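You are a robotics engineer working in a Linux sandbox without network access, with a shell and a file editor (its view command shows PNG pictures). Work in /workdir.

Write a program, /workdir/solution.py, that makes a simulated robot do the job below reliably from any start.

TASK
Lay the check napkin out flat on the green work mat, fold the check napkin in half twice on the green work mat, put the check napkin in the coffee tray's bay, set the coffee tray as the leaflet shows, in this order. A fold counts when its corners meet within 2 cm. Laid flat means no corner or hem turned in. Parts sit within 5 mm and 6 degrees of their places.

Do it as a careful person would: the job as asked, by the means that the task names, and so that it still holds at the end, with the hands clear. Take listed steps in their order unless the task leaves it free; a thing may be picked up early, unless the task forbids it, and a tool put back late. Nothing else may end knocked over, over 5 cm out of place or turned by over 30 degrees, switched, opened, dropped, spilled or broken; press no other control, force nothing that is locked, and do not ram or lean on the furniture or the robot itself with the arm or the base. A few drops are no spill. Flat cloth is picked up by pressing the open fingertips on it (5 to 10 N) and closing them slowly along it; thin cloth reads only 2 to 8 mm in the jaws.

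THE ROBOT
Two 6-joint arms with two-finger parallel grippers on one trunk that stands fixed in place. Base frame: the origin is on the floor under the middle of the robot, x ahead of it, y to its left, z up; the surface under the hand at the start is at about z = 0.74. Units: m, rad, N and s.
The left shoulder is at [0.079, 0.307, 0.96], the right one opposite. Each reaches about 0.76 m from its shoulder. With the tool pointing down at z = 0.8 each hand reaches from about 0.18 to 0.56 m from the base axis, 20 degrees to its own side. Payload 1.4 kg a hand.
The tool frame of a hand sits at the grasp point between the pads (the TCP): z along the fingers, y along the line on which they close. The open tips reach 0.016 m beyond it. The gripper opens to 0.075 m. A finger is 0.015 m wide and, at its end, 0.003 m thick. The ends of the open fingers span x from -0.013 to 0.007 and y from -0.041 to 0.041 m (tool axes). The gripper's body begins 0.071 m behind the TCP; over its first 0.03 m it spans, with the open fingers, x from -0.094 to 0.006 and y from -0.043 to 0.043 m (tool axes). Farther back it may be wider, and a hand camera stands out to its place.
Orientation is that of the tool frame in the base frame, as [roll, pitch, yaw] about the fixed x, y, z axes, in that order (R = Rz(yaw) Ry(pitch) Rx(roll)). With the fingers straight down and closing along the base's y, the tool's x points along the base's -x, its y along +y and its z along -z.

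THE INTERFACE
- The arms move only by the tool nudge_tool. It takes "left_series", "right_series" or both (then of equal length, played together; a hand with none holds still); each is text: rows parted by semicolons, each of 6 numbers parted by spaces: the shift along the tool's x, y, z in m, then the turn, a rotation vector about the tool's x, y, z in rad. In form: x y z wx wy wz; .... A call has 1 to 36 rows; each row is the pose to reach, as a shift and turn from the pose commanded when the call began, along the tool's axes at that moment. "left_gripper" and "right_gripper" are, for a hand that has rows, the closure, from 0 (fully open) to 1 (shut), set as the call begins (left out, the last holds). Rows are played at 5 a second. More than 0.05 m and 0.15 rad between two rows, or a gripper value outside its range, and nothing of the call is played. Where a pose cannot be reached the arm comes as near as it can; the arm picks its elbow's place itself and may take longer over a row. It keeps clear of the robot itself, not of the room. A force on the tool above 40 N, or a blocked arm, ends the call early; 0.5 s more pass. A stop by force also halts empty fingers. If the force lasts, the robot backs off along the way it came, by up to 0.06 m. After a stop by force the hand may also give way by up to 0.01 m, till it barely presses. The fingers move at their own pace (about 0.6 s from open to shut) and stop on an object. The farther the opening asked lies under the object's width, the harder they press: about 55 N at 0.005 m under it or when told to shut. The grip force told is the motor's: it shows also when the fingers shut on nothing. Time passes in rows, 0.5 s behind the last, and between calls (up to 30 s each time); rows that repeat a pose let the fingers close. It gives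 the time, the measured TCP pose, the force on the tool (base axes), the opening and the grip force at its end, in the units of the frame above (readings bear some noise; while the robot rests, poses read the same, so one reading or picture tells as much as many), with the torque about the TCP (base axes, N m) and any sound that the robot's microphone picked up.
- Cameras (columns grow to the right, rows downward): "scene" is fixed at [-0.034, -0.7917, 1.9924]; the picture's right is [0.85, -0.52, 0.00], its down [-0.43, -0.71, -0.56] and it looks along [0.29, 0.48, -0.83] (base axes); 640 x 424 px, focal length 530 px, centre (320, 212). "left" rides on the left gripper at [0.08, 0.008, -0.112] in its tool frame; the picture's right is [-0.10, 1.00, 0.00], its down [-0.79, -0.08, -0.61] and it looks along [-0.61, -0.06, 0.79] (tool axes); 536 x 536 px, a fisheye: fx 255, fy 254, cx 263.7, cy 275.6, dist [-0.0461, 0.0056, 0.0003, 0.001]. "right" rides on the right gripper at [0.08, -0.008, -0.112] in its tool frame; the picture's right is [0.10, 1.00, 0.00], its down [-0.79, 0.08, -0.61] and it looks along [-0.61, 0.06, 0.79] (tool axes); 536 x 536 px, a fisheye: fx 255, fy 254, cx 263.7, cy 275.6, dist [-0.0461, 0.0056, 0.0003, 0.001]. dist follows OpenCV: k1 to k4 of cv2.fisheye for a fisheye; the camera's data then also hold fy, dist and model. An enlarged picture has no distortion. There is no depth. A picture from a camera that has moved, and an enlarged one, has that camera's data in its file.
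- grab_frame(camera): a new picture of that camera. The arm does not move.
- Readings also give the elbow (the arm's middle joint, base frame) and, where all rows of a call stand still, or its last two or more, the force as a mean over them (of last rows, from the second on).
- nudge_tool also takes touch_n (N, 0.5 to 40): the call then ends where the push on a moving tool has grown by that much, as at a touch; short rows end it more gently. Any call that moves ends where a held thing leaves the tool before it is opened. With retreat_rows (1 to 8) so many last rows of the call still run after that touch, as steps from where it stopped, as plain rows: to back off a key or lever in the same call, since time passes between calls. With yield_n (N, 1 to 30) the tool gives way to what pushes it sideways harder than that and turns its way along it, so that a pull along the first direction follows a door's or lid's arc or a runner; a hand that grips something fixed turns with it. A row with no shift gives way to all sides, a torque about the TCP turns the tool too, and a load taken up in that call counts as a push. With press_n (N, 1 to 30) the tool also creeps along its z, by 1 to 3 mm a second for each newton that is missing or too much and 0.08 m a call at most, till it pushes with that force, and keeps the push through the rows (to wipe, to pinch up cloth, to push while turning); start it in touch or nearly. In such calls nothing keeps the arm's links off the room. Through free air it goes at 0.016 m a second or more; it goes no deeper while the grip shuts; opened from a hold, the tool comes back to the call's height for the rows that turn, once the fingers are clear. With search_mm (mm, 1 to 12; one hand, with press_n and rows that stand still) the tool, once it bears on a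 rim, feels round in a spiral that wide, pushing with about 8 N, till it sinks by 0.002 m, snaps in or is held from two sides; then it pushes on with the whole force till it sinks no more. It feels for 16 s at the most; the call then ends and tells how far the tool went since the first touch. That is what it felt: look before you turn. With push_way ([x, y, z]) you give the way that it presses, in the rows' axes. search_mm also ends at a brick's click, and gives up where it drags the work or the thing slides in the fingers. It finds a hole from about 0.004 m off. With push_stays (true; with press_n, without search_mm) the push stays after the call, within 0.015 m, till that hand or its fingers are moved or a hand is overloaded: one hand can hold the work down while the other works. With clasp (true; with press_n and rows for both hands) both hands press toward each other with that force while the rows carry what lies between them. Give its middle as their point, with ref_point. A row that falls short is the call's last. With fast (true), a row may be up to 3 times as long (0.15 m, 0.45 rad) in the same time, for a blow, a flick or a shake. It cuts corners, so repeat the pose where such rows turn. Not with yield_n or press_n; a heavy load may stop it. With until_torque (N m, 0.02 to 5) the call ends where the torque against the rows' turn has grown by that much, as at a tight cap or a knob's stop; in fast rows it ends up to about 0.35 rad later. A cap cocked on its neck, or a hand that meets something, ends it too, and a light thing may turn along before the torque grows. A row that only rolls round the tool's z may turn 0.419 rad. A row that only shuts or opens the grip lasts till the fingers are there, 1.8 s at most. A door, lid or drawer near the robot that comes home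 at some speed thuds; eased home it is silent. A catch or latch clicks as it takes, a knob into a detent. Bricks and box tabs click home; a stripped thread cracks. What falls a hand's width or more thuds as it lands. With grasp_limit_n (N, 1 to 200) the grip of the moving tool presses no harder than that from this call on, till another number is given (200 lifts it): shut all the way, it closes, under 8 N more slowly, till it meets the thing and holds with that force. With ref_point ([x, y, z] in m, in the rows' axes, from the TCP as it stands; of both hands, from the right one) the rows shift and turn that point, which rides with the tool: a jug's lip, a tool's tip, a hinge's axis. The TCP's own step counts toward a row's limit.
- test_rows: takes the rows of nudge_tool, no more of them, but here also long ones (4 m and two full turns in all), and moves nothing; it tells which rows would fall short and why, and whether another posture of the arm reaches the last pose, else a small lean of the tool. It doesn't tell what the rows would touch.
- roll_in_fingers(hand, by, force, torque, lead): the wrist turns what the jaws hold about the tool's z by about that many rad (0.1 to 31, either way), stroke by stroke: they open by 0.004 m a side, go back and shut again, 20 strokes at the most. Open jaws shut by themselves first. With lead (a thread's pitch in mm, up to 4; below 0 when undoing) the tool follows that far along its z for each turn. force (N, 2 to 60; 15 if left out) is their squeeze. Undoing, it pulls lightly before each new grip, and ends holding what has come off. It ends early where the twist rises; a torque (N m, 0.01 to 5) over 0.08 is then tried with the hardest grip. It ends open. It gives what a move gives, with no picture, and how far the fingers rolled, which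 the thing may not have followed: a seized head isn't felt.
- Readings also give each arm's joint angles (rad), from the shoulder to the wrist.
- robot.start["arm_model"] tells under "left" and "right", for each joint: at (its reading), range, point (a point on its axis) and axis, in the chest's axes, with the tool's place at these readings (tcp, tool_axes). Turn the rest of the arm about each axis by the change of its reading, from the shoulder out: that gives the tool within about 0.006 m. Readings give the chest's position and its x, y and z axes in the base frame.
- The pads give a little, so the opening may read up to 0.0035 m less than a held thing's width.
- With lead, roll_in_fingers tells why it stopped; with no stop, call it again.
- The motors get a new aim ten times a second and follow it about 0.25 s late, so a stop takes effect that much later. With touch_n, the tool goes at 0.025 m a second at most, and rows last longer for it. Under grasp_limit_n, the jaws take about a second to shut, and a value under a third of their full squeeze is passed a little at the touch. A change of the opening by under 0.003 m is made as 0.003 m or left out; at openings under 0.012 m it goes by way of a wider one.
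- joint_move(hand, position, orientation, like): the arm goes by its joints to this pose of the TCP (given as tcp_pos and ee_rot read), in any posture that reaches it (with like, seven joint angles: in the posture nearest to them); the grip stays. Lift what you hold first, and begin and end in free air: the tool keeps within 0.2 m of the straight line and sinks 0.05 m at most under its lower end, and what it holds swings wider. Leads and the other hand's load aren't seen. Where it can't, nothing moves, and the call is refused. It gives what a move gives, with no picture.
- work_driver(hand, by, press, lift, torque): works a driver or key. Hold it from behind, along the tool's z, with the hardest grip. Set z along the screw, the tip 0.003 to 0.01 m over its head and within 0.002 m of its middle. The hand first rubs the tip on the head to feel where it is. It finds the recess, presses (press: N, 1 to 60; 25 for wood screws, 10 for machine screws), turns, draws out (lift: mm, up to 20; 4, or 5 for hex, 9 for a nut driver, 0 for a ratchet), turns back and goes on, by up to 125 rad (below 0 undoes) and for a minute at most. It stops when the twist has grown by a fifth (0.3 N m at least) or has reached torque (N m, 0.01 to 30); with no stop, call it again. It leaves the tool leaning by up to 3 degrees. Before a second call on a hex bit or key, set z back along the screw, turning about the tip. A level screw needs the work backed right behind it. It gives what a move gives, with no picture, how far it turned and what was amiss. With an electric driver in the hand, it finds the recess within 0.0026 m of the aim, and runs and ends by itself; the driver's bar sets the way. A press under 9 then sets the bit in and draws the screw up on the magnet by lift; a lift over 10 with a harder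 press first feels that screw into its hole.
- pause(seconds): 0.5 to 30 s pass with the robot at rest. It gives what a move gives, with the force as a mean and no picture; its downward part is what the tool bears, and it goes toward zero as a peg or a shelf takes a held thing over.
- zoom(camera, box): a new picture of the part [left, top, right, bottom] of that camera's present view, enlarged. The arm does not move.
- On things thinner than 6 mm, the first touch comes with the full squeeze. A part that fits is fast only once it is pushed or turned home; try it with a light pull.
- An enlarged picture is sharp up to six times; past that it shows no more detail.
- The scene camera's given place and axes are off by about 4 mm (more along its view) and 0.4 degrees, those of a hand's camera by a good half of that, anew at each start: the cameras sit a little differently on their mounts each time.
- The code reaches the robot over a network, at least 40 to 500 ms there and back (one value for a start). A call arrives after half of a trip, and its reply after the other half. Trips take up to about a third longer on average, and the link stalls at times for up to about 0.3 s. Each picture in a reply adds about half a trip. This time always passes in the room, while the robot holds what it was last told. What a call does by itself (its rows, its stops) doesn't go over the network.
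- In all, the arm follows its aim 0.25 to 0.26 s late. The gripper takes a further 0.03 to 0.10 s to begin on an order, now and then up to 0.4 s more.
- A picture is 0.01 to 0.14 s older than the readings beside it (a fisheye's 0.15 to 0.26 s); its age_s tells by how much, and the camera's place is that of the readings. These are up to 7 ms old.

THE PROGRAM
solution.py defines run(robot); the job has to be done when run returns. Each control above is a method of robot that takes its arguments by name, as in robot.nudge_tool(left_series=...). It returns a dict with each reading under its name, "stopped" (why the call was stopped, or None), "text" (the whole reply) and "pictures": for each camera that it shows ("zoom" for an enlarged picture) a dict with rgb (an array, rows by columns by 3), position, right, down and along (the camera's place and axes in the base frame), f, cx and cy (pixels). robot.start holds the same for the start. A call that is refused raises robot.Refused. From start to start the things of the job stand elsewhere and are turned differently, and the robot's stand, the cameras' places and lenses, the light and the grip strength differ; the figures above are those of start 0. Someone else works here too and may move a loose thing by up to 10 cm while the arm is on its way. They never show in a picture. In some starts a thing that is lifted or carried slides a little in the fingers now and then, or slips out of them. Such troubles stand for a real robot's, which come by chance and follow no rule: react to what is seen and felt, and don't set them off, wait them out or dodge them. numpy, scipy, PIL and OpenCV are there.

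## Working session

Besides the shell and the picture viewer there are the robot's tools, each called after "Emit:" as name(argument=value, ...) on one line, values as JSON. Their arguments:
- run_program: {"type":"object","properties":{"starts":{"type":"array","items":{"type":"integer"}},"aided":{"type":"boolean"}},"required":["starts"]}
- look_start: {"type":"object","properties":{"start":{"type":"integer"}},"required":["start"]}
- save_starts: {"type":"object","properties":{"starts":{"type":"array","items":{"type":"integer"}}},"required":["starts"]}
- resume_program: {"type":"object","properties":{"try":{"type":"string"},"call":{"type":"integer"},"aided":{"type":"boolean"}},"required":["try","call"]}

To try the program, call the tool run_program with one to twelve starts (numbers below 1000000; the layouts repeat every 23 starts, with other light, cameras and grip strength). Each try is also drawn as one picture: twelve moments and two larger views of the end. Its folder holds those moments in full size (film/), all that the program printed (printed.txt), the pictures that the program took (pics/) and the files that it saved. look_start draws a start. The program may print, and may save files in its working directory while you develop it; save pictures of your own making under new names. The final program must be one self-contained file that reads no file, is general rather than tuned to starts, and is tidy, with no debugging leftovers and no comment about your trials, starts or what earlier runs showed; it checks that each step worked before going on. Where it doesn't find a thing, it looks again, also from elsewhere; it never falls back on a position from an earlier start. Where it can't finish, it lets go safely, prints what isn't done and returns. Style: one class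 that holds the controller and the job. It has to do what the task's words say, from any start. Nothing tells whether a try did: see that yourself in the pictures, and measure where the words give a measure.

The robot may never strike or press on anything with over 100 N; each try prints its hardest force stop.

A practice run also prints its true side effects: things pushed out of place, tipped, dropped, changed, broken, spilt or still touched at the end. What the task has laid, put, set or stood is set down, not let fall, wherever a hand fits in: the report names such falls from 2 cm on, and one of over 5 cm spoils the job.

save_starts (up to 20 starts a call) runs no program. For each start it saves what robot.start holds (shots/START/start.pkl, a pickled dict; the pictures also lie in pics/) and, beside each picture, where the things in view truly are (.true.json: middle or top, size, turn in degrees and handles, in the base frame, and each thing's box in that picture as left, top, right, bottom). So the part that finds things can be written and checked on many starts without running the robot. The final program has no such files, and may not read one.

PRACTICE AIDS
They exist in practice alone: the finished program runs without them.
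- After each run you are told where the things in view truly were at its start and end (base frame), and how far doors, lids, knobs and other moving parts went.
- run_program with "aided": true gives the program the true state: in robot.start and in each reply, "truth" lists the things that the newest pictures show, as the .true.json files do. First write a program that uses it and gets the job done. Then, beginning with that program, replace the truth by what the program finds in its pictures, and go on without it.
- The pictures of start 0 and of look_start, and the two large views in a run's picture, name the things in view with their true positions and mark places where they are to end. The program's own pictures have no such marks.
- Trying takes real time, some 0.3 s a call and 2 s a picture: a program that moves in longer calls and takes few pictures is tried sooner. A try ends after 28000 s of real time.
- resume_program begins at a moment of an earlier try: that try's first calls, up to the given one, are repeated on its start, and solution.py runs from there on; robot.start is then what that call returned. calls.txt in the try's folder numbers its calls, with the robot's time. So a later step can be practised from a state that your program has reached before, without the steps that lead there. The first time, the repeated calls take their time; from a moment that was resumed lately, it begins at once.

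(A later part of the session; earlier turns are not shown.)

```bash
cd /workdir && ls && wc -l src/*.py && cat mk.sh && cat src/l_cloth.py
```

```text
__pycache__
big.py
cal.pkl
core0.py
core1.py
crockviews.json
cz.py
e.py
e10.py
e11.py
e2.py
e3.py
e4.py
e5.py
e6.py
e7.py
e8.py
e9.py
e_all.py
e_carry.py
e_carry2.py
e_carry3.py
e_cloth.py
e_parts_exp.py
ed1.py
ed2.py
ed3.py
ed4.py
edges.json
ex.py
ex2.py
ex3.py
ex4.py
kin.py
lib.py
log.txt
lr.sh
mk.sh
mont.py
pics
pl.py
res.sh
runs
seq.py
shots
show.py
snaps.py
solution.py
src
src_bak1
src_bak10
src_bak11
src_bak12
src_bak2
src_bak3
src_bak4
src_bak5
src_bak6
src_bak7
src_bak8
src_bak9
start0
t1.py
t10.py
t11.py
t12.py
t13.py
t14.py
t15.py
t16.py
t17.py
t18.py
t19.py
t2.py
t20.py
t21.py
t22.py
t23.py
t24.py
t25.py
t26.py
t27.py
t28.py
t3.py
t4.py
t40.py
t41.py
t42.py
t43.py
t44.py
t45.py
t46.py
t47.py
t48.py
t49.py
t5.py
t50.py
t51.py
t52.py
t53.py
t54.py
t55.py
t56.py
t57.py
t58.py
t6.py
t60.py
t61.py
t62.py
t63.py
t64.py
t65.py
t66.py
t67.py
t68.py
t7.py
t70.py
t71.py
t72.py
t73.py
t74.py
t75.py
t76.py
t77.py
t78.py
t79.py
t8.py
t80.py
t81.py
t82.py
t83.py
t84.py
t85.py
t86.py
t87.py
t88.py
t9.py
t90.py
t91.py
t92.py
top025.png
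top035.png
tops.py
tops2.py
v
vis.py
vs.py
    77 src/a_head.py
   211 src/b_geom.py
    95 src/c_tray.py
   283 src/d_napkin.py
   135 src/dev.py
   178 src/e_parts.py
   466 src/k_motion.py
   555 src/l_cloth.py
   231 src/m_parts.py
    29 src/z_run.py
  2260 total
#!/bin/bash
# usage: mk.sh experiment.py
cat src/?_*.py | sed '/^def run(robot)/,$d' > solution.py; cat src/dev.py $1 >> solution.py; python3 -m py_compile solution.py

    # ------------------------------------------------------------ handling the napkin

    def read_napkin(self, view, middle, half=0.29):
        off_limits = [(self.tray, TRAY_HALF + 0.008), (self.crockery, CROCKERY_HALF + 0.008)]
        return read_napkin(view, middle, off_limits, half)

    def find_napkin(self):
        """Look at the napkin from above, and from elsewhere till a view shows all of it."""
        work = self.work + [NAPKIN / 2, 0]
        place, best = self.napkin_at, None
        for hand, z, back, aside in (("right", 1.04, 0.12, 0), ("right", 1.08, 0.12, -0.15), ("left", 1.06, 0.12, 0.1),
                                     ("left", 1.08, 0.18, 0.25), ("right", 1.08, 0.18, -0.3)):
            place = place if best or place is self.napkin_at and not aside else work + [0, aside]
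            self.travel({h: self.viewpoint(h, place, z, back) if h == hand else self.parked(h) for h in HANDS}, hold=1)
            napkin = self.read_napkin(self.look(hand), place)
            if napkin and (not best or napkin["area"] > best["area"] or napkin["cut"].sum() < 8):
                best, place = napkin, napkin["middle"]
                if napkin["cut"].sum() < 8:
                    break
        if not best:
            raise Trouble("the napkin isn't found")
        self.napkin_at = best["middle"]
        return best

    def refined(self, hand, napkin, place, about=None):
        """A place on the napkin, corrected by a close look from the hand over it. Where it is known
        about where it lies, the pattern can't mislead by a whole check."""
        closer = self.read_napkin(self.look(hand), place, 0.25)
        if not closer:
            raise Trouble("the napkin has moved")
        guess, reach = (np.zeros(2), 0.04) if about is None else (about - place, 0.014)
        shift, fit = shift_between(napkin, closer, place - 0.012 * self.goal[hand][1][:2, 0], guess, reach)
        self.pr("SHIFT", hand, shift, fit)
        if fit < 0.7 or length(shift - guess) > 0.035:
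            raise Trouble("the napkin has moved")
        return place + shift

    def holds_cloth(self, hand):
        return 0.0003 < self.width(hand) < 0.02

    def press_on_cloth(self, grips, shifts=None, opening=None):
        """Press the fingertips on the mat. The arms give a little toward their shoulders."""
        poses = {}
        for hand, (place, *stance) in grips.items():
            place = place + 0.002 * unit(place - self.shoulder(hand)) + (shifts[hand] if shifts else 0)
            poses[hand] = standing(place, 0.002, *stance)
        self.move(poses, pace=0.015, opening=opening, push=dict.fromkeys(grips, -7 * UP), slips=True)

    def work_jaws(self, grips, start, end, outward):
        """Take the pressed jaws from one opening to another, while each hand moves so that only
        its outward fingertip slides."""
        for width in np.linspace(start, end, 5)[1:]:
            shifts = {hand: (width - start) / 2 * outward[hand] for hand in grips}
            self.press_on_cloth(grips, shifts, dict.fromkeys(grips, width) if end > start else None)
            if end < start:
                self.jaws(dict.fromkeys(grips, width), grasp_limit_n=30, slips=True)

    def hover(self, grips, opening, z=0.085):
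        """Go over grips, which map a hand to (place, heading, lean[, tilt]), to look closely."""
        poses = {hand: standing(place, z, *stance) for hand, (place, *stance) in grips.items()}
        self.travel({**{hand: self.parked(hand) for hand in HANDS}, **poses},
                    opening=dict.fromkeys(grips, opening), hold=1)

    def come_down(self, grips):
        self.move({hand: standing(place, 0.022, *stance) for hand, (place, *stance) in grips.items()}, pace=0.03)
        self.settle(grips, within=0.002, tries=2)
        self.press_on_cloth(grips)

    def centre(self, hand, napkin, aim, grip, within):
        """Come down anew till a place on the napkin lies midway between the pressed fingertips.
        Gives the grip, and where that place is seen."""
        place, *stance = grip
        seen = place
        for left in (2, 1, 0):
            tip, axes = self.pose(hand)
            seen = self.refined(hand, napkin, aim, seen)
            miss = (seen - tip[:2]) @ axes[:2, 1]
            self.pr("MISS", hand, (1000 * miss * axes[:2, 1]).round(1), self.reply[hand + "_moment"], self.width(hand))
            if abs(miss) < within or not left:
                return (place, *stance), seen
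            place = place + 0.8 * miss * axes[:2, 1]
            self.come_down({hand: (place, *stance)})

    def pinch(self, napkin, aims, exact=False):
        """Pinch up the napkin at the grips over which the hands hover."""
        grips = {hand: (self.refined(hand, napkin, place), *stance) for hand, (place, *stance) in aims.items()}
        self.come_down(grips)
        for hand in grips if exact else ():
            self.centre(hand, napkin, aims[hand][0], grips[hand], 0.002)
        self.snap("press")
        self.shut_on_cloth(grips)

    def shut_on_cloth(self, hands):
        """Shut the pressed jaws, gently at first, and ease them off the mat."""
        for limit in (30, 200):
            self.jaws(dict.fromkeys(hands, 0), grasp_limit_n=limit, slips=True)
        self.snap("shut")
        self.move({hand: self.raised(hand, self.goal[hand][0][2] + 0.01) for hand in hands}, pace=0.01, slips=True)
        self.pr("W", [self.width(hand) for hand in hands])
        if not all(map(self.holds_cloth, hands)):
            raise Trouble("a pinch came up empty")

    def scoop(self, hand, napkin, edge, heading):
        """Take all layers at the left edge: one fingertip holds them down while the other, set on
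        the mat beside them, pushes them up against it. Gives the place on the napkin that is held,
        as it was read, and how far the napkin was dragged along."""
        inward, stance = way(heading - 90), (heading, 5, -2.5)
        aim, mark = edge + (PLEAT - SCOOP / 2) * inward, edge + 0.11 * inward
        self.hover({hand: (aim, *stance)}, SCOOP)
        grip = self.refined(hand, napkin, aim), *stance
        self.come_down({hand: grip})
        grip, seen = self.centre(hand, napkin, aim, grip, 0.003)
        before = self.refined(hand, napkin, mark, mark + seen - aim)
        self.work_jaws({hand: grip}, SCOOP, 0, {hand: -inward})
        dragged = self.refined(hand, napkin, mark, before - 0.006 * inward) - before
        held = self.pose(hand)[0][:2] - (seen - aim) - dragged
        self.shut_on_cloth([hand])
        return held, dragged

    def let_go(self, opening=PINCH):
        self.jaws(dict.fromkeys(HANDS, opening))
        self.snap("open")
        self.move({hand: self.raised(hand) for hand in HANDS})

    def span(self):
        return length(self.pose("left")[0] - self.pose("right")[0])

    def held(self, grips, middle, z, span, along=90, lean=10):
        """Both hands' poses, with the line from the right to the left one turned to a heading."""
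        turn = wrap(along - heading_of(grips["left"][0] - grips["right"][0]))
        poses = {}
        for hand, (_, heading, _) in grips.items():
            place = middle + SIDE[hand] * span / 2 * way(along)
            bearing = heading_of(place - self.shoulder(hand))
            heading = bearing + np.clip(wrap(heading - bearing) + turn, -103, 103)
            facing = -SIDE[hand] * way(along) @ way(heading)
            poses[hand] = at_height(place, TABLE + z), pointing(heading, lean + facing * np.clip(250 * (0.24 - span), 0, 25))
        return poses

    def lay(self, grips, start, end, drop, span, tilt, swing=None):
        """Lay what hangs by its drop from both hands, drawing it from one place to another. The
        fingertips tilt ahead, so that a hem can't roll under, or back, so that a fold lies even.
        Where stubs hang beside the grips, the hands swing (back, inward) as these land."""
        run, back = length(end - start), unit(start - end)
        spare = max(run - drop - 0.02, 0)
        steps = [(run, drop + 0.015, 0), (run - 0.03 - 0.7 * spare, drop - 0.015 - 0.2 * spare, 0),
                 (0.058 + 0.5 * spare, 0.055, 0)]
        if swing:
            rear, slack = swing[0], np.clip(span - 0.178, 0, 2 * swing[1])
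            steps += [(0.03, 0.042, 0), (0.008 - 0.3 * rear, 0.034, 0), (0.008 + 0.35 * rear, 0.02, 0.7 * slack),
                      (0.008 + 0.7 * rear, 0.008, slack), (0.008 + 0.7 * rear, 0.004, slack), (0, 0.004, 0)]
        else:
            steps += [(0.008 + 0.5 * spare, 0.02, 0), (0.004, 0.012, 0), (0, 0.006, 0)]
        tilted = rotation(np.radians(tilt) * np.cross(UP, np.r_[back, 0]))
        poses = [{hand: (tip, tilted @ axes if z < 0.06 else axes)
                  for hand, (tip, axes) in self.held(grips, end + short * back, z, span - slack).items()}
                 for short, z, slack in steps]
        self.move(poses[0], pace=0.035, hold=3)
        self.snap("high")
        for part, pace in ((poses[1:5], 0.028), (poses[5:], 0.009)) if swing else ((poses[1:], 0.028),):
            self.move({hand: [pose[hand] for pose in part] for hand in HANDS}, pace=pace)
            self.snap("down")

    def grips_near(self, hand, napkin, tip, line):
        """Grips on a tip of the outline, as (cost, (place, heading, lean)). A pinch takes best
        where it closes along the weave with both fingertips on the cloth."""
        places = napkin["places"][napkin["mask"] & (length(napkin["places"] - tip) < 0.06)]
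        places = places[np.argsort(length(places - tip))]
        weave = looked_up(napkin, "weave", places).mean()
        inward = unit(places.mean(0) - tip)
        options = [(tip + 0.02 * inward, heading_of(inward) + turn, cost)
                   for turn, cost in ((0, 50), (180, 55), (45, 75), (-45, 75), (90, 90), (-90, 90))]
        for heading in np.degrees(np.angle(weave)) / 4 + np.arange(0, 360, 90) if abs(weave) > 0.4 else ():
            fits = pinchable(napkin, places, heading)
            if fits.any() and length(places[fits.argmax()] - tip) < 0.048:
                options.append((places[fits.argmax()], heading, 12 * abs(np.sin(np.radians(heading - line)))))
        grips = []
        for place, heading, cost in sorted(options, key=lambda option: option[2]):
            stance = len(grips) < 3 and self.stance(
                hand, place, [(heading + turn, abs(turn)) for turn in (0, 10, -10)], most_lean=40)
            for lean in (stance[1], stance[1] + 20) if stance else ():
                if lean <= 40:
                    grips.append((cost + 0.7 * lean, (place, stance[0], lean)))
        return grips

    def has_room(self, grips):
        """Whether the hands can take these grips and carry the napkin by them."""
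        span = length(grips["left"][0] - grips["right"][0])
        poses = [{hand: standing(place, z, *stance) for hand, (place, *stance) in grips.items()} for z in (0, 0.11)]
        poses.append(self.held(grips, self.work + [0.15, 0], 0.33, span - PINCH))
        return span > 0.12 and all(self.room(pose, spare=0.025) > 0.008 for pose in poses)

    def hem_grips(self, napkin):
        """Grips that close along the best far hem near its two ends, or None. Where a second hem
        may lie right under it, they keep away from the edge, so that they take only the top one."""
        narrow = min(cv2.minAreaRect(napkin["outline"].astype(np.float32))[1]) < 0.182
        doubled = self.last_step != "sides" and (narrow or (self.in_vain and napkin["area"] < 0.6))
        plans = []
        for worth, ends in hems_of(napkin, 0.026 if doubled else 0.008) if napkin["area"] > 0.37 else ():
            grips = {}
            for hand, (place, heading) in zip(HANDS, ends[::-1]):
                stance = self.stance(hand, place, [(heading - 90 + turn, abs(turn)) for turn in (0, 10, -10)])
                if stance and abs(wrap(heading - 90)) < 65:
                    grips[hand] = place, *stance
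            if len(grips) == 2 and length(ends[0][0] - ends[1][0]) > 0.205 and self.has_room(grips):
                middle = (ends[0][0] + ends[1][0]) / 2
                cost = sum(0.1 * abs(heading) + 0.2 * lean for _, heading, lean in grips.values())
                cost += sum(25 * (length(middle - place) < 0.07) for place in self.tried)
                plans.append((500 * worth - cost, len(plans), grips))
                self.pr("  hem", round(500 * worth), round(cost), [(g[0].round(3), round(g[1]), g[2]) for g in grips.values()])
        return max(plans)[2] if plans and max(plans)[0] > 0 else None

    def tip_grips(self, napkin):
        """Grips on both ends of the napkin's longest reach that the hands can get at."""
        pairs = [(length(left - right) - 0.1 * abs(unit(left - right)[0])
                  - sum(0.2 * (length((left + right) / 2 - place) < 0.03) for place in self.tried), left, right)
                 for left, right in permutations(tips_of(napkin), 2) if left[1] > right[1]]
        for _, left, right in sorted(pairs, key=lambda pair: -pair[0]):
            line = heading_of(left - right)
            choices = product(self.grips_near("left", napkin, left, line), self.grips_near("right", napkin, right, line))
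            for choice in sorted(choices, key=lambda choice: choice[0][0] + choice[1][0]):
                grips = dict(zip(HANDS, (grip for _, grip in choice)))
                if self.has_room(grips):
                    return grips
        raise Trouble("the napkin is out of reach")
< truncated lines 390-460 >
..."depth", start + side * radii[:, None] * way(90 - angle / 2)) for side in (-1, 1)]
        radius = radii[np.minimum(*depths) > 0.025].max(initial=0.09)
        push = dict.fromkeys(HANDS, -7 * UP)
        self.travel(fingertips(start, radius, -angle / 2, 0.035), opening=dict.fromkeys(HANDS, 0))
        self.move(fingertips(start, radius, -angle / 2, 0.002), pace=0.012, push=push)
        path = [fingertips(start + share * (end - start) + np.sin(np.pi * share) * detour, radius,
                           (share - 0.5) * angle, 0.002) for share in np.linspace(0.125, 1, 8)]
        self.move({hand: [poses[hand] for poses in path] for hand in HANDS}, pace=0.018, push=push)
        self.move({hand: self.raised(hand) for hand in HANDS})

    def spread(self, napkin):
        """One step toward lying flat. A heap is drawn out by its tips and then by its best hem. What
        stays turned in after that is brought to the front or back, and hung from the sides."""
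        last, area = self.last_step, napkin["area"]
        self.napkin_at = self.work + [NAPKIN / 2, 0]
        if area > self.widest + 0.01:
            self.widest, self.in_vain = area, 0
        if last != "sides" and self.in_vain < 3 and area > 0.55:
            angle = best_turn(napkin) if area > 0.85 else turn_to_hem(napkin, again=last == "hem")
            astray = area > 0.85 and length(napkin["middle"] - self.napkin_at) > 0.07
            if last != "turn" and (abs(angle) > 25 or astray):
                self.last_step = "turn"
                return self.turn_napkin(napkin, angle)
            if area > 0.85:
                self.last_step = "sides"
                return self.spread_by_sides(napkin)
        grips = (self.in_vain < 3 or last == "sides") and self.hem_grips(napkin)
        self.last_step = "hem" if grips else "tips"
        grips = grips or self.tip_grips(napkin)
        self.tried = self.tried[-3:] + [(grips["left"][0] + grips["right"][0]) / 2]
        if self.last_step == "hem":
            self.spread_by_hem(napkin, grips)
            self.in_vain += 1
        else:
            self.spread_by_tips(napkin, grips)
            self.widest = self.in_vain = 0
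        self.tried = []

    def square_up(self, napkin):
        """Draw the flat napkin out under two fingertips, from its near left to its far right corner.
        If that diagonal is the shorter one, the second fold would part the corners."""
        corners = quadrangle(napkin)[0]
        first = (corners @ way(135)).argmax()
        outward, pull = unit(corners[first] - corners[first - 2]), 0.021 + 0.6 * skew_of(napkin)
        grips = {}
        for hand, corner in zip(HANDS, corners[[first, first - 2]]):
            place = corner - SIDE[hand] * 0.045 * outward
            bearing = heading_of(place - self.shoulder(hand))
            stance = self.stance(hand, place + SIDE[hand] * pull * outward, [(bearing + turn, abs(turn)) for turn in (0, 45)])
            if not stance:
                raise Trouble("the napkin's corner is out of reach")
            grips[hand] = place, *stance
        self.travel({hand: standing(place, 0.04, *stance) for hand, (place, *stance) in grips.items()},
                    opening=dict.fromkeys(HANDS, 0))
        self.come_down(grips)
        self.press_on_cloth(grips, {hand: SIDE[hand] * pull * outward for hand in HANDS})
        self.move({hand: self.raised(hand) for hand in HANDS})

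    def fold_lengthwise(self, napkin):
        """Pinch up both ends of the middle line, lift the napkin by them and lay it down double."""
        middles = side_middles(napkin)
        first = (middles @ way(90)).argmax()
        right, left = halving_thread(napkin, heading_of(middles[first] - middles[first - 2]))
        line = heading_of(left - right)
        grips = {hand: (end - SIDE[hand] * 0.015 * way(line), line + 90 + 90 * SIDE[hand], 10)
                 for hand, end in zip(HANDS, (left, right))}
        if not self.has_room(grips):
            raise Trouble("the napkin's sides are out of reach")
        self.hover(grips, 0.034)
        self.pinch(napkin, grips, exact=True)
        left, right = (self.goal[hand][0][:2] for hand in HANDS)
        span = length(left - right)
        self.move(self.held(grips, (left + right) / 2, 0.205, span, line), pace=0.025)
        self.pr("SPAN", span, self.span())
        self.nap("hang")
        self.lay(grips, self.fold_at + [0.255, 0], self.fold_at, 0.175, span, -25)
        self.let_go(0.02)
        self.napkin_at = self.fold_at + [NAPKIN / 4, 0]

    def fold_over(self, napkin):
        """Carry the left end of the doubled napkin over onto the right one, turning the hand with
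        it. The grip leaves the hem curled back, so that is smoothed out."""
        hand, corners = "right", quadrangle(napkin)[0]
        far_left, near_left, near_right, far_right = np.roll(corners, -(corners @ way(45)).argmax(), 0)
        across, heading = unit(far_right - far_left), heading_of(far_right - far_left) + 90
        end = (near_right + far_right) / 2
        self.hover({hand: (end - PLEAT * across, heading)}, SCOOP, 0.035)
        shift = self.refined(hand, napkin, end - 0.02 * across) - (end - 0.02 * across)
        held, dragged = self.scoop(hand, napkin, (far_left + near_left) / 2, heading)
        # The grip lands on its mirror image, short by what the fold's bend gives back.
        mirrored = far_right + held - far_left - (2 * (held - far_left) @ across + 0.002) * across
        grip, landing = self.goal[hand][0][:2], mirrored + shift + dragged - 0.002 * way(heading)
        self.pr("FOLD2 held", (1000 * (held - far_left)).round(1), "dragged", (1000 * dragged).round(1), "shift", (1000 * shift).round(1), "landing", landing)
        radius = length(landing - grip) / 2
        self.move({hand: [standing(grip + (1 - np.cos(np.radians(angle))) / 2 * (landing - grip),
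                                   0.013 + 0.85 * radius * np.sin(np.radians(angle)) ** 1.3, heading, 5,
                                   tilt=np.interp(angle, [60, 160], [0, 55]))
                          for angle in (15, 35, 60, 90, 120, 145, 165, 180)]}, pace=0.02)
        self.settle([hand], within=0.002, tries=2)
        self.jaws({hand: 0.016})
        tip, axes = self.goal[hand]
        self.move({hand: (tip - 0.07 * axes[:, 2] + 0.02 * UP, axes)}, pace=0.02)
        self.lay4("out")
        for aside in (0.055, 0, -0.055):
            self.smooth(end + shift + dragged + aside * way(heading), heading)
        self.napkin_at, self.closed_corner = end - NAPKIN / 4 * across, heading + 135

    def smooth(self, hem, heading):
        """Hold the napkin down near its fold with the left hand, and wipe its top half out to the
        right, past a place on its hem, with one fingertip of the right hand."""
        def pin(z):
            return standing(hem + 0.145 * way(heading + 90), z, heading, tilt=-45)

        def wipe(short, z):
            return standing(hem + (short - JAW / 2) * way(heading + 90), z, heading, tilt=-6)

        self.travel({"left": pin(0.03), "right": wipe(0.095, 0.05)}, TABLE + 0.06, opening={"left": 0, "right": JAW})
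        self.move({"left": pin(0.003)}, pace=0.015, push={"left": -9 * UP})
        self.move({"right": [wipe(0.095, 0.024), wipe(0.095, 0.002), wipe(-0.012, 0.002)]}, pace=0.013)
        self.move({hand: self.raised(hand, TABLE + 0.06) for hand in HANDS})
        self.lay4("smoothed")

    def put_in_bay(self, napkin):
        """Squeeze the corner in which both folds meet, swing it round and draw the napkin over the
        coffee tray's corner into the bay. Drawn so, and low, its layers keep their places."""
        hand, inset, hitch, z = "right", 0.02, 0.135, 0.034
        corners = quadrangle(napkin)[0]
        first = (corners @ way(self.closed_corner)).argmax()
        heading = heading_of(corners[first - 2] - corners[first])
        grips = {hand: (corners[first] + inset * way(heading), heading, 0)}
        self.hover(grips, 0.05)
        self.pinch(napkin, grips)
        self.carry_note("gripped")
        pivot = self.goal[hand][0][:2] + hitch * way(heading)
        back, bay = self.tray[2] + 135, placed(self.tray, [BAY, 0])
        inside = placed(self.tray, [BAY - 0.008, -0.003])       # the napkin trails toward the cork
        end = inside - (NAPKIN / 8 ** 0.5 - inset) * way(back)

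        def towing(place, z, heading):
            return standing(place, z, min(heading, heading_of(place - self.shoulder(hand)) + 109))

        swing = [(share, heading + share * (back - heading)) for share in np.linspace(1 / 6, 1, 6)]
        path = [towing(pivot - (hitch + 0.02 * share) * way(turned), 0.012 + share * (z - 0.012), turned)
                for share, turned in swing]
        path += [towing(place, z, back) for place in (bay + 0.12 * way(back), inside + 0.03 * way(back), end + 0.02 * way(back))]
        self.stowed = True
        try:
            self.move({hand: path + [towing(end, 0.016, back)]}, pace=0.019)
        finally:
            self.closed_corner = heading_of(self.goal[hand][1][:, 0])
        self.carry_note("down")
        self.snap("down")
        self.jaws({hand: PINCH})
        self.move({hand: self.raised(hand, TABLE + 0.06)})
        crease = end + 0.008 * way(back)
        self.move({hand: standing(crease, 0.06, back - 90)}, opening={hand: 0.022})
        self.move({hand: standing(crease, 0.008, back - 90)}, pace=0.012, push={hand: -7 * UP}, slips=True)
        self.snap("pressed")
        self.move({hand: self.raised(hand)})

    def napkin_in_bay(self):
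        """What a view from above shows of the napkin within the bay's rim, or None."""
        self.travel({"right": self.viewpoint("right", placed(self.tray, [BAY, 0]), 1.0), "left": self.parked("left")},
                    opening={"right": JAW}, hold=1)
        view = self.look("right")
        if not self.sight_tray(view):
            self.find_tray("right")
        return read_bay(self.calibrated(view), self.tray)

    def fetch_back(self, napkin):
        """Take the napkin out of the bay by its topmost layer and lay it on the work place."""
        hand, place = "right", napkin["places"].reshape(-1, 2)[napkin["depth"].argmax()]
        stance = self.stance(hand, place, [(weave_heading(napkin) - turn, 0) for turn in (0, 90)])
        if not stance:
            raise Trouble("the napkin is out of reach")
        self.hover({hand: (place, *stance)}, PINCH)
        self.move({hand: standing(place, 0.03, *stance)})
        self.move({hand: standing(place, 0.008, *stance)}, pace=0.012, push={hand: -7 * UP}, slips=True)
        self.shut_on_cloth([hand])
        self.napkin_at = self.work + [NAPKIN / 2, 0]
        self.move({hand: [standing(place, 0.3, *stance)] + [
            standing(self.napkin_at + [ahead, 0], z, 0, 10) for ahead, z in ((0.06, 0.3), (0.04, 0.2), (-0.09, 0.025))]},
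            pace=0.03)
        self.let_go()

    def release_napkin(self):
        """After a failed step: set the napkin down on the mat, open the jaws and take the hands apart."""
        apart = 0.01 * unit((self.pose("left")[0] - self.pose("right")[0]) * [1, 1, 0])
        if self.room(self.goal) < 0.03:
            self.attempt(self.move, {hand: (tip + SIDE[hand] * apart, axes) for hand, (tip, axes) in self.goal.items()})
        holding = {hand: self.goal[hand] for hand in HANDS if self.holds_cloth(hand)}
        if any(tip[2] > TABLE + 0.05 for tip, _ in holding.values()):
            shift = self.work + [0.2, 0] - np.mean([tip[:2] for tip, _ in holding.values()], 0)
            if len(holding) == 1:
                free = next(hand for hand in HANDS if hand not in holding)
                self.attempt(self.travel, {free: self.parked(free)})
            self.attempt(self.move, {hand: [(at_height(tip[:2] + shift, tip[2]), axes),
                                            (at_height(tip[:2] + shift - [0.05, 0], TABLE + 0.03), axes)]
                                     for hand, (tip, axes) in holding.items()}, pace=0.03)
        self.attempt(self.let_go)
        self.withdraw()

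    def clear_the_mat(self):
        """Choose where to work, clear of the crockery, and slide the coffee tray to the right of that,
        with a corner of its bay toward the mat."""
        crockery = placed(self.crockery, CROCKERY_HALF * np.array([[1, -1], [-1, -1]]))[:, 1].min()
        self.work = np.array([max(self.mat_edge + 0.035, 0.295), min(0.0, crockery - 0.25)])
        x = max(self.mat_edge + 0.03, 0.305)
        self.fold_at = np.array([x, min(self.work[1], np.sqrt(0.497 ** 2 - (x + 0.066) ** 2) - 0.415)])
        self.napkin_at = self.work + [NAPKIN / 2, 0]
        edge = min(self.work[1] - 0.29, self.fold_at[1] - 0.265)
        bay = np.array([min(self.mat_edge + 0.19, 0.41), edge - 0.173])
        self.stations = {"home": self.stations.get("home", self.tray), "aside": np.r_[bay - BAY * way(-54), -54],
                         "square": np.array([min(self.work[0] + 0.2, self.mat_edge + 0.28), edge - 0.13, 0]),
                         "beside": np.array([max(self.mat_edge + 0.14, 0.34), min(crockery - 0.24, 0.05), 90])}
        self.slide_tray("aside")

    def napkin_step(self, slack):
        """Look at the napkin and take the step that it needs next. Where the last step has left it
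        untidy, the work starts anew."""
        if self.stowed:
            napkin = self.napkin_in_bay()
            self.bay_note(napkin)
            if napkin and folds_in(napkin, slack + 0.014, self.closed_corner) == 2:
                self.put_away = True
                return
            if napkin:
                self.folds = None
                self.fetch_back(napkin)
            self.stowed = False
        napkin = self.find_napkin()
        seen = folds_in(napkin, slack, self.closed_corner)
        self.quad_note(napkin)
        self.folds = seen if seen == 0 or (self.folds is not None and seen in (self.folds, self.folds + 1)) else None
        self.lay4("folds %s" % self.folds)
        if self.folds is None:
            self.spread(napkin)
        elif self.folds == 0 and skew_of(napkin) > 0.003 and self.pulls < 3:
            self.pulls += 1
            self.square_up(napkin)
        else:
            self.pulls, self.widest, self.last_step = 0, 0, None
            (self.fold_lengthwise, self.fold_over, self.put_in_bay)[self.folds](napkin)

    def do_napkin(self):
        """Flatten, fold and stow the napkin. The longer that takes, the nearer to the allowed
        2 cm a fold may come."""
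        failures = 0
        for step in range(self.P.get("steps", 40)):
            if self.attempt(self.napkin_step, slack=min(0.0002 * step, 0.004)):
                failures = 0
            else:
                self.release_napkin()
                failures += 1
            if self.put_away:
                return
            if failures > 2:
                self.folds = None
        raise Trouble("the napkin doesn't come out neat")
```

```bash
cd /workdir && sed -n 222,305p src/l_cloth.py
```

```text
            for choice in sorted(choices, key=lambda choice: choice[0][0] + choice[1][0]):
                grips = dict(zip(HANDS, (grip for _, grip in choice)))
                if self.has_room(grips):
                    return grips
        raise Trouble("the napkin is out of reach")

    def hang(self, grips, z=0.345):
        """Lift the napkin and draw it taut between the hands. Gives their distance."""
        over = self.work + [0.15, 0]
        span = min(self.span() - 0.006, 0.29)
        self.travel(self.held(grips, over, z, span), height=TABLE + 0.15, pace=0.035)
        while span < 0.34 and span - self.span() < 0.006:
            span += 0.008 if span < 0.25 else 0.012
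            self.move(self.held(grips, over, z, span))
        self.pr("SPAN", span, self.span())
        self.nap("hang")
        return self.span() - 0.003

    def spread_by_tips(self, napkin, grips):
        """Lift the heap by two tips and draw it out toward the robot."""
        self.hover(grips, PINCH)
        self.pinch(napkin, grips)
        span = self.hang(grips)
        self.lay(grips, self.work + [0.34, 0], self.work + [0.026, 0], 0.24 if span > 0.3 else 0.3, span, 30)
        self.let_go()

    def spread_by_hem(self, napkin, grips):
        """Lift the napkin by a hem, lay it down with the same face up and stroke out the pinches."""
        left, right = (grips[hand][0] for hand in HANDS)
        self.hover(grips, PINCH)
        self.pinch(napkin, {"left": grips["left"]})
        tip, axes = self.goal["left"]
        self.move({"left": (at_height(tip[:2] + 0.015 * unit(right - left), TABLE + 0.04), axes)}, pace=0.015)
        self.pinch(napkin, {"right": grips["right"]})
        span = self.hang(grips)
        start, end = self.work - [0.05, 0], self.work + [0.31, 0]
        down = {}
        for hand in HANDS:
            place = end + SIDE[hand] * span / 2 * way(90)
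            down[hand] = place, *(self.stance(hand, place, [(0, 0), (-10 * SIDE[hand], 10)], (TABLE, TABLE + 0.05)) or (0, 45))
        self.lay(grips, start, end, 0.32, span, max(lean for _, _, lean in down.values()) - 10,
                 swing=(0.02, 0.026))
        self.press_on_cloth(down)
        self.work_jaws(down, 0, PINCH + 0.002, {hand: SIDE[hand] * way(90) for hand in HANDS})
        self.snap("ironed")
        self.move({hand: self.raised(hand) for hand in HANDS})

    def spread_by_sides(self, napkin):
        """Lift the napkin by both sides and lay it down double, the top half the longer. Both
        halves hang free and are drawn out, which undoes what is turned in at their hems."""
        line, grips = 90 + weave_heading(napkin), {}
        near, far = np.percentile((napkin["outline"] - napkin["middle"]) @ way(line - 90), [15, 85])
        crease = napkin["middle"] + (far - NAPKIN / 2 - 0.024) * way(line - 90)
        drop = np.clip(1.5 * NAPKIN + 0.024 - (far - near), 0.215, 0.25)
        for hand in HANDS:
            places = crease + SIDE[hand] * np.arange(0, 0.2, CELL)[:, None] * way(line)
            heading = line + 90 + 90 * SIDE[hand]
            grips[hand] = places[np.flatnonzero(np.r_[True, pinchable(napkin, places[1:], heading)])[-1]], heading, 10
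        if not self.has_room(grips):
            raise Trouble("the napkin's sides are out of reach")
        self.hover(grips, PINCH)
        self.pinch(napkin, grips)
        self.lay(grips, self.work + [drop + 0.085, 0], self.work, drop, self.hang(grips, drop + 0.035), -25)
        self.let_go(0.02)

    def turn_napkin(self, napkin, angle):
        """Turn the napkin under two fingertips and slide it to the work place."""
        def fingertips(middle, radius, turned, z):
            return {hand: standing(middle + SIDE[hand] * radius * way(90 + turned), z, turned - 20 * SIDE[hand])
                    for hand in HANDS}

        start, end = napkin["middle"], self.work + [NAPKIN / 2, 0]
        detour = np.array([min(end[0], self.mat_edge + 0.23), end[1]]) - (start + end) / 2
        angle = np.clip(1.12 * angle, -115, 115)        # the cloth falls behind
        radii = np.arange(0.09, 0.161, 0.005)
        depths = [looked_up(napkin, "depth", start + side * radii[:, None] * way(90 - angle / 2)) for side in (-1, 1)]
        radius = radii[np.minimum(*depths) > 0.025].max(initial=0.09)
        push = dict.fromkeys(HANDS, -7 * UP)
        self.travel(fingertips(start, radius, -angle / 2, 0.035), opening=dict.fromkeys(HANDS, 0))
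        self.move(fingertips(start, radius, -angle / 2, 0.002), pace=0.012, push=push)
        path = [fingertips(start + share * (end - start) + np.sin(np.pi * share) * detour, radius,
                           (share - 0.5) * angle, 0.002) for share in np.linspace(0.125, 1, 8)]
        self.move({hand: [poses[hand] for poses in path] for hand in HANDS}, pace=0.018, push=push)
        self.move({hand: self.raised(hand) for hand in HANDS})
```

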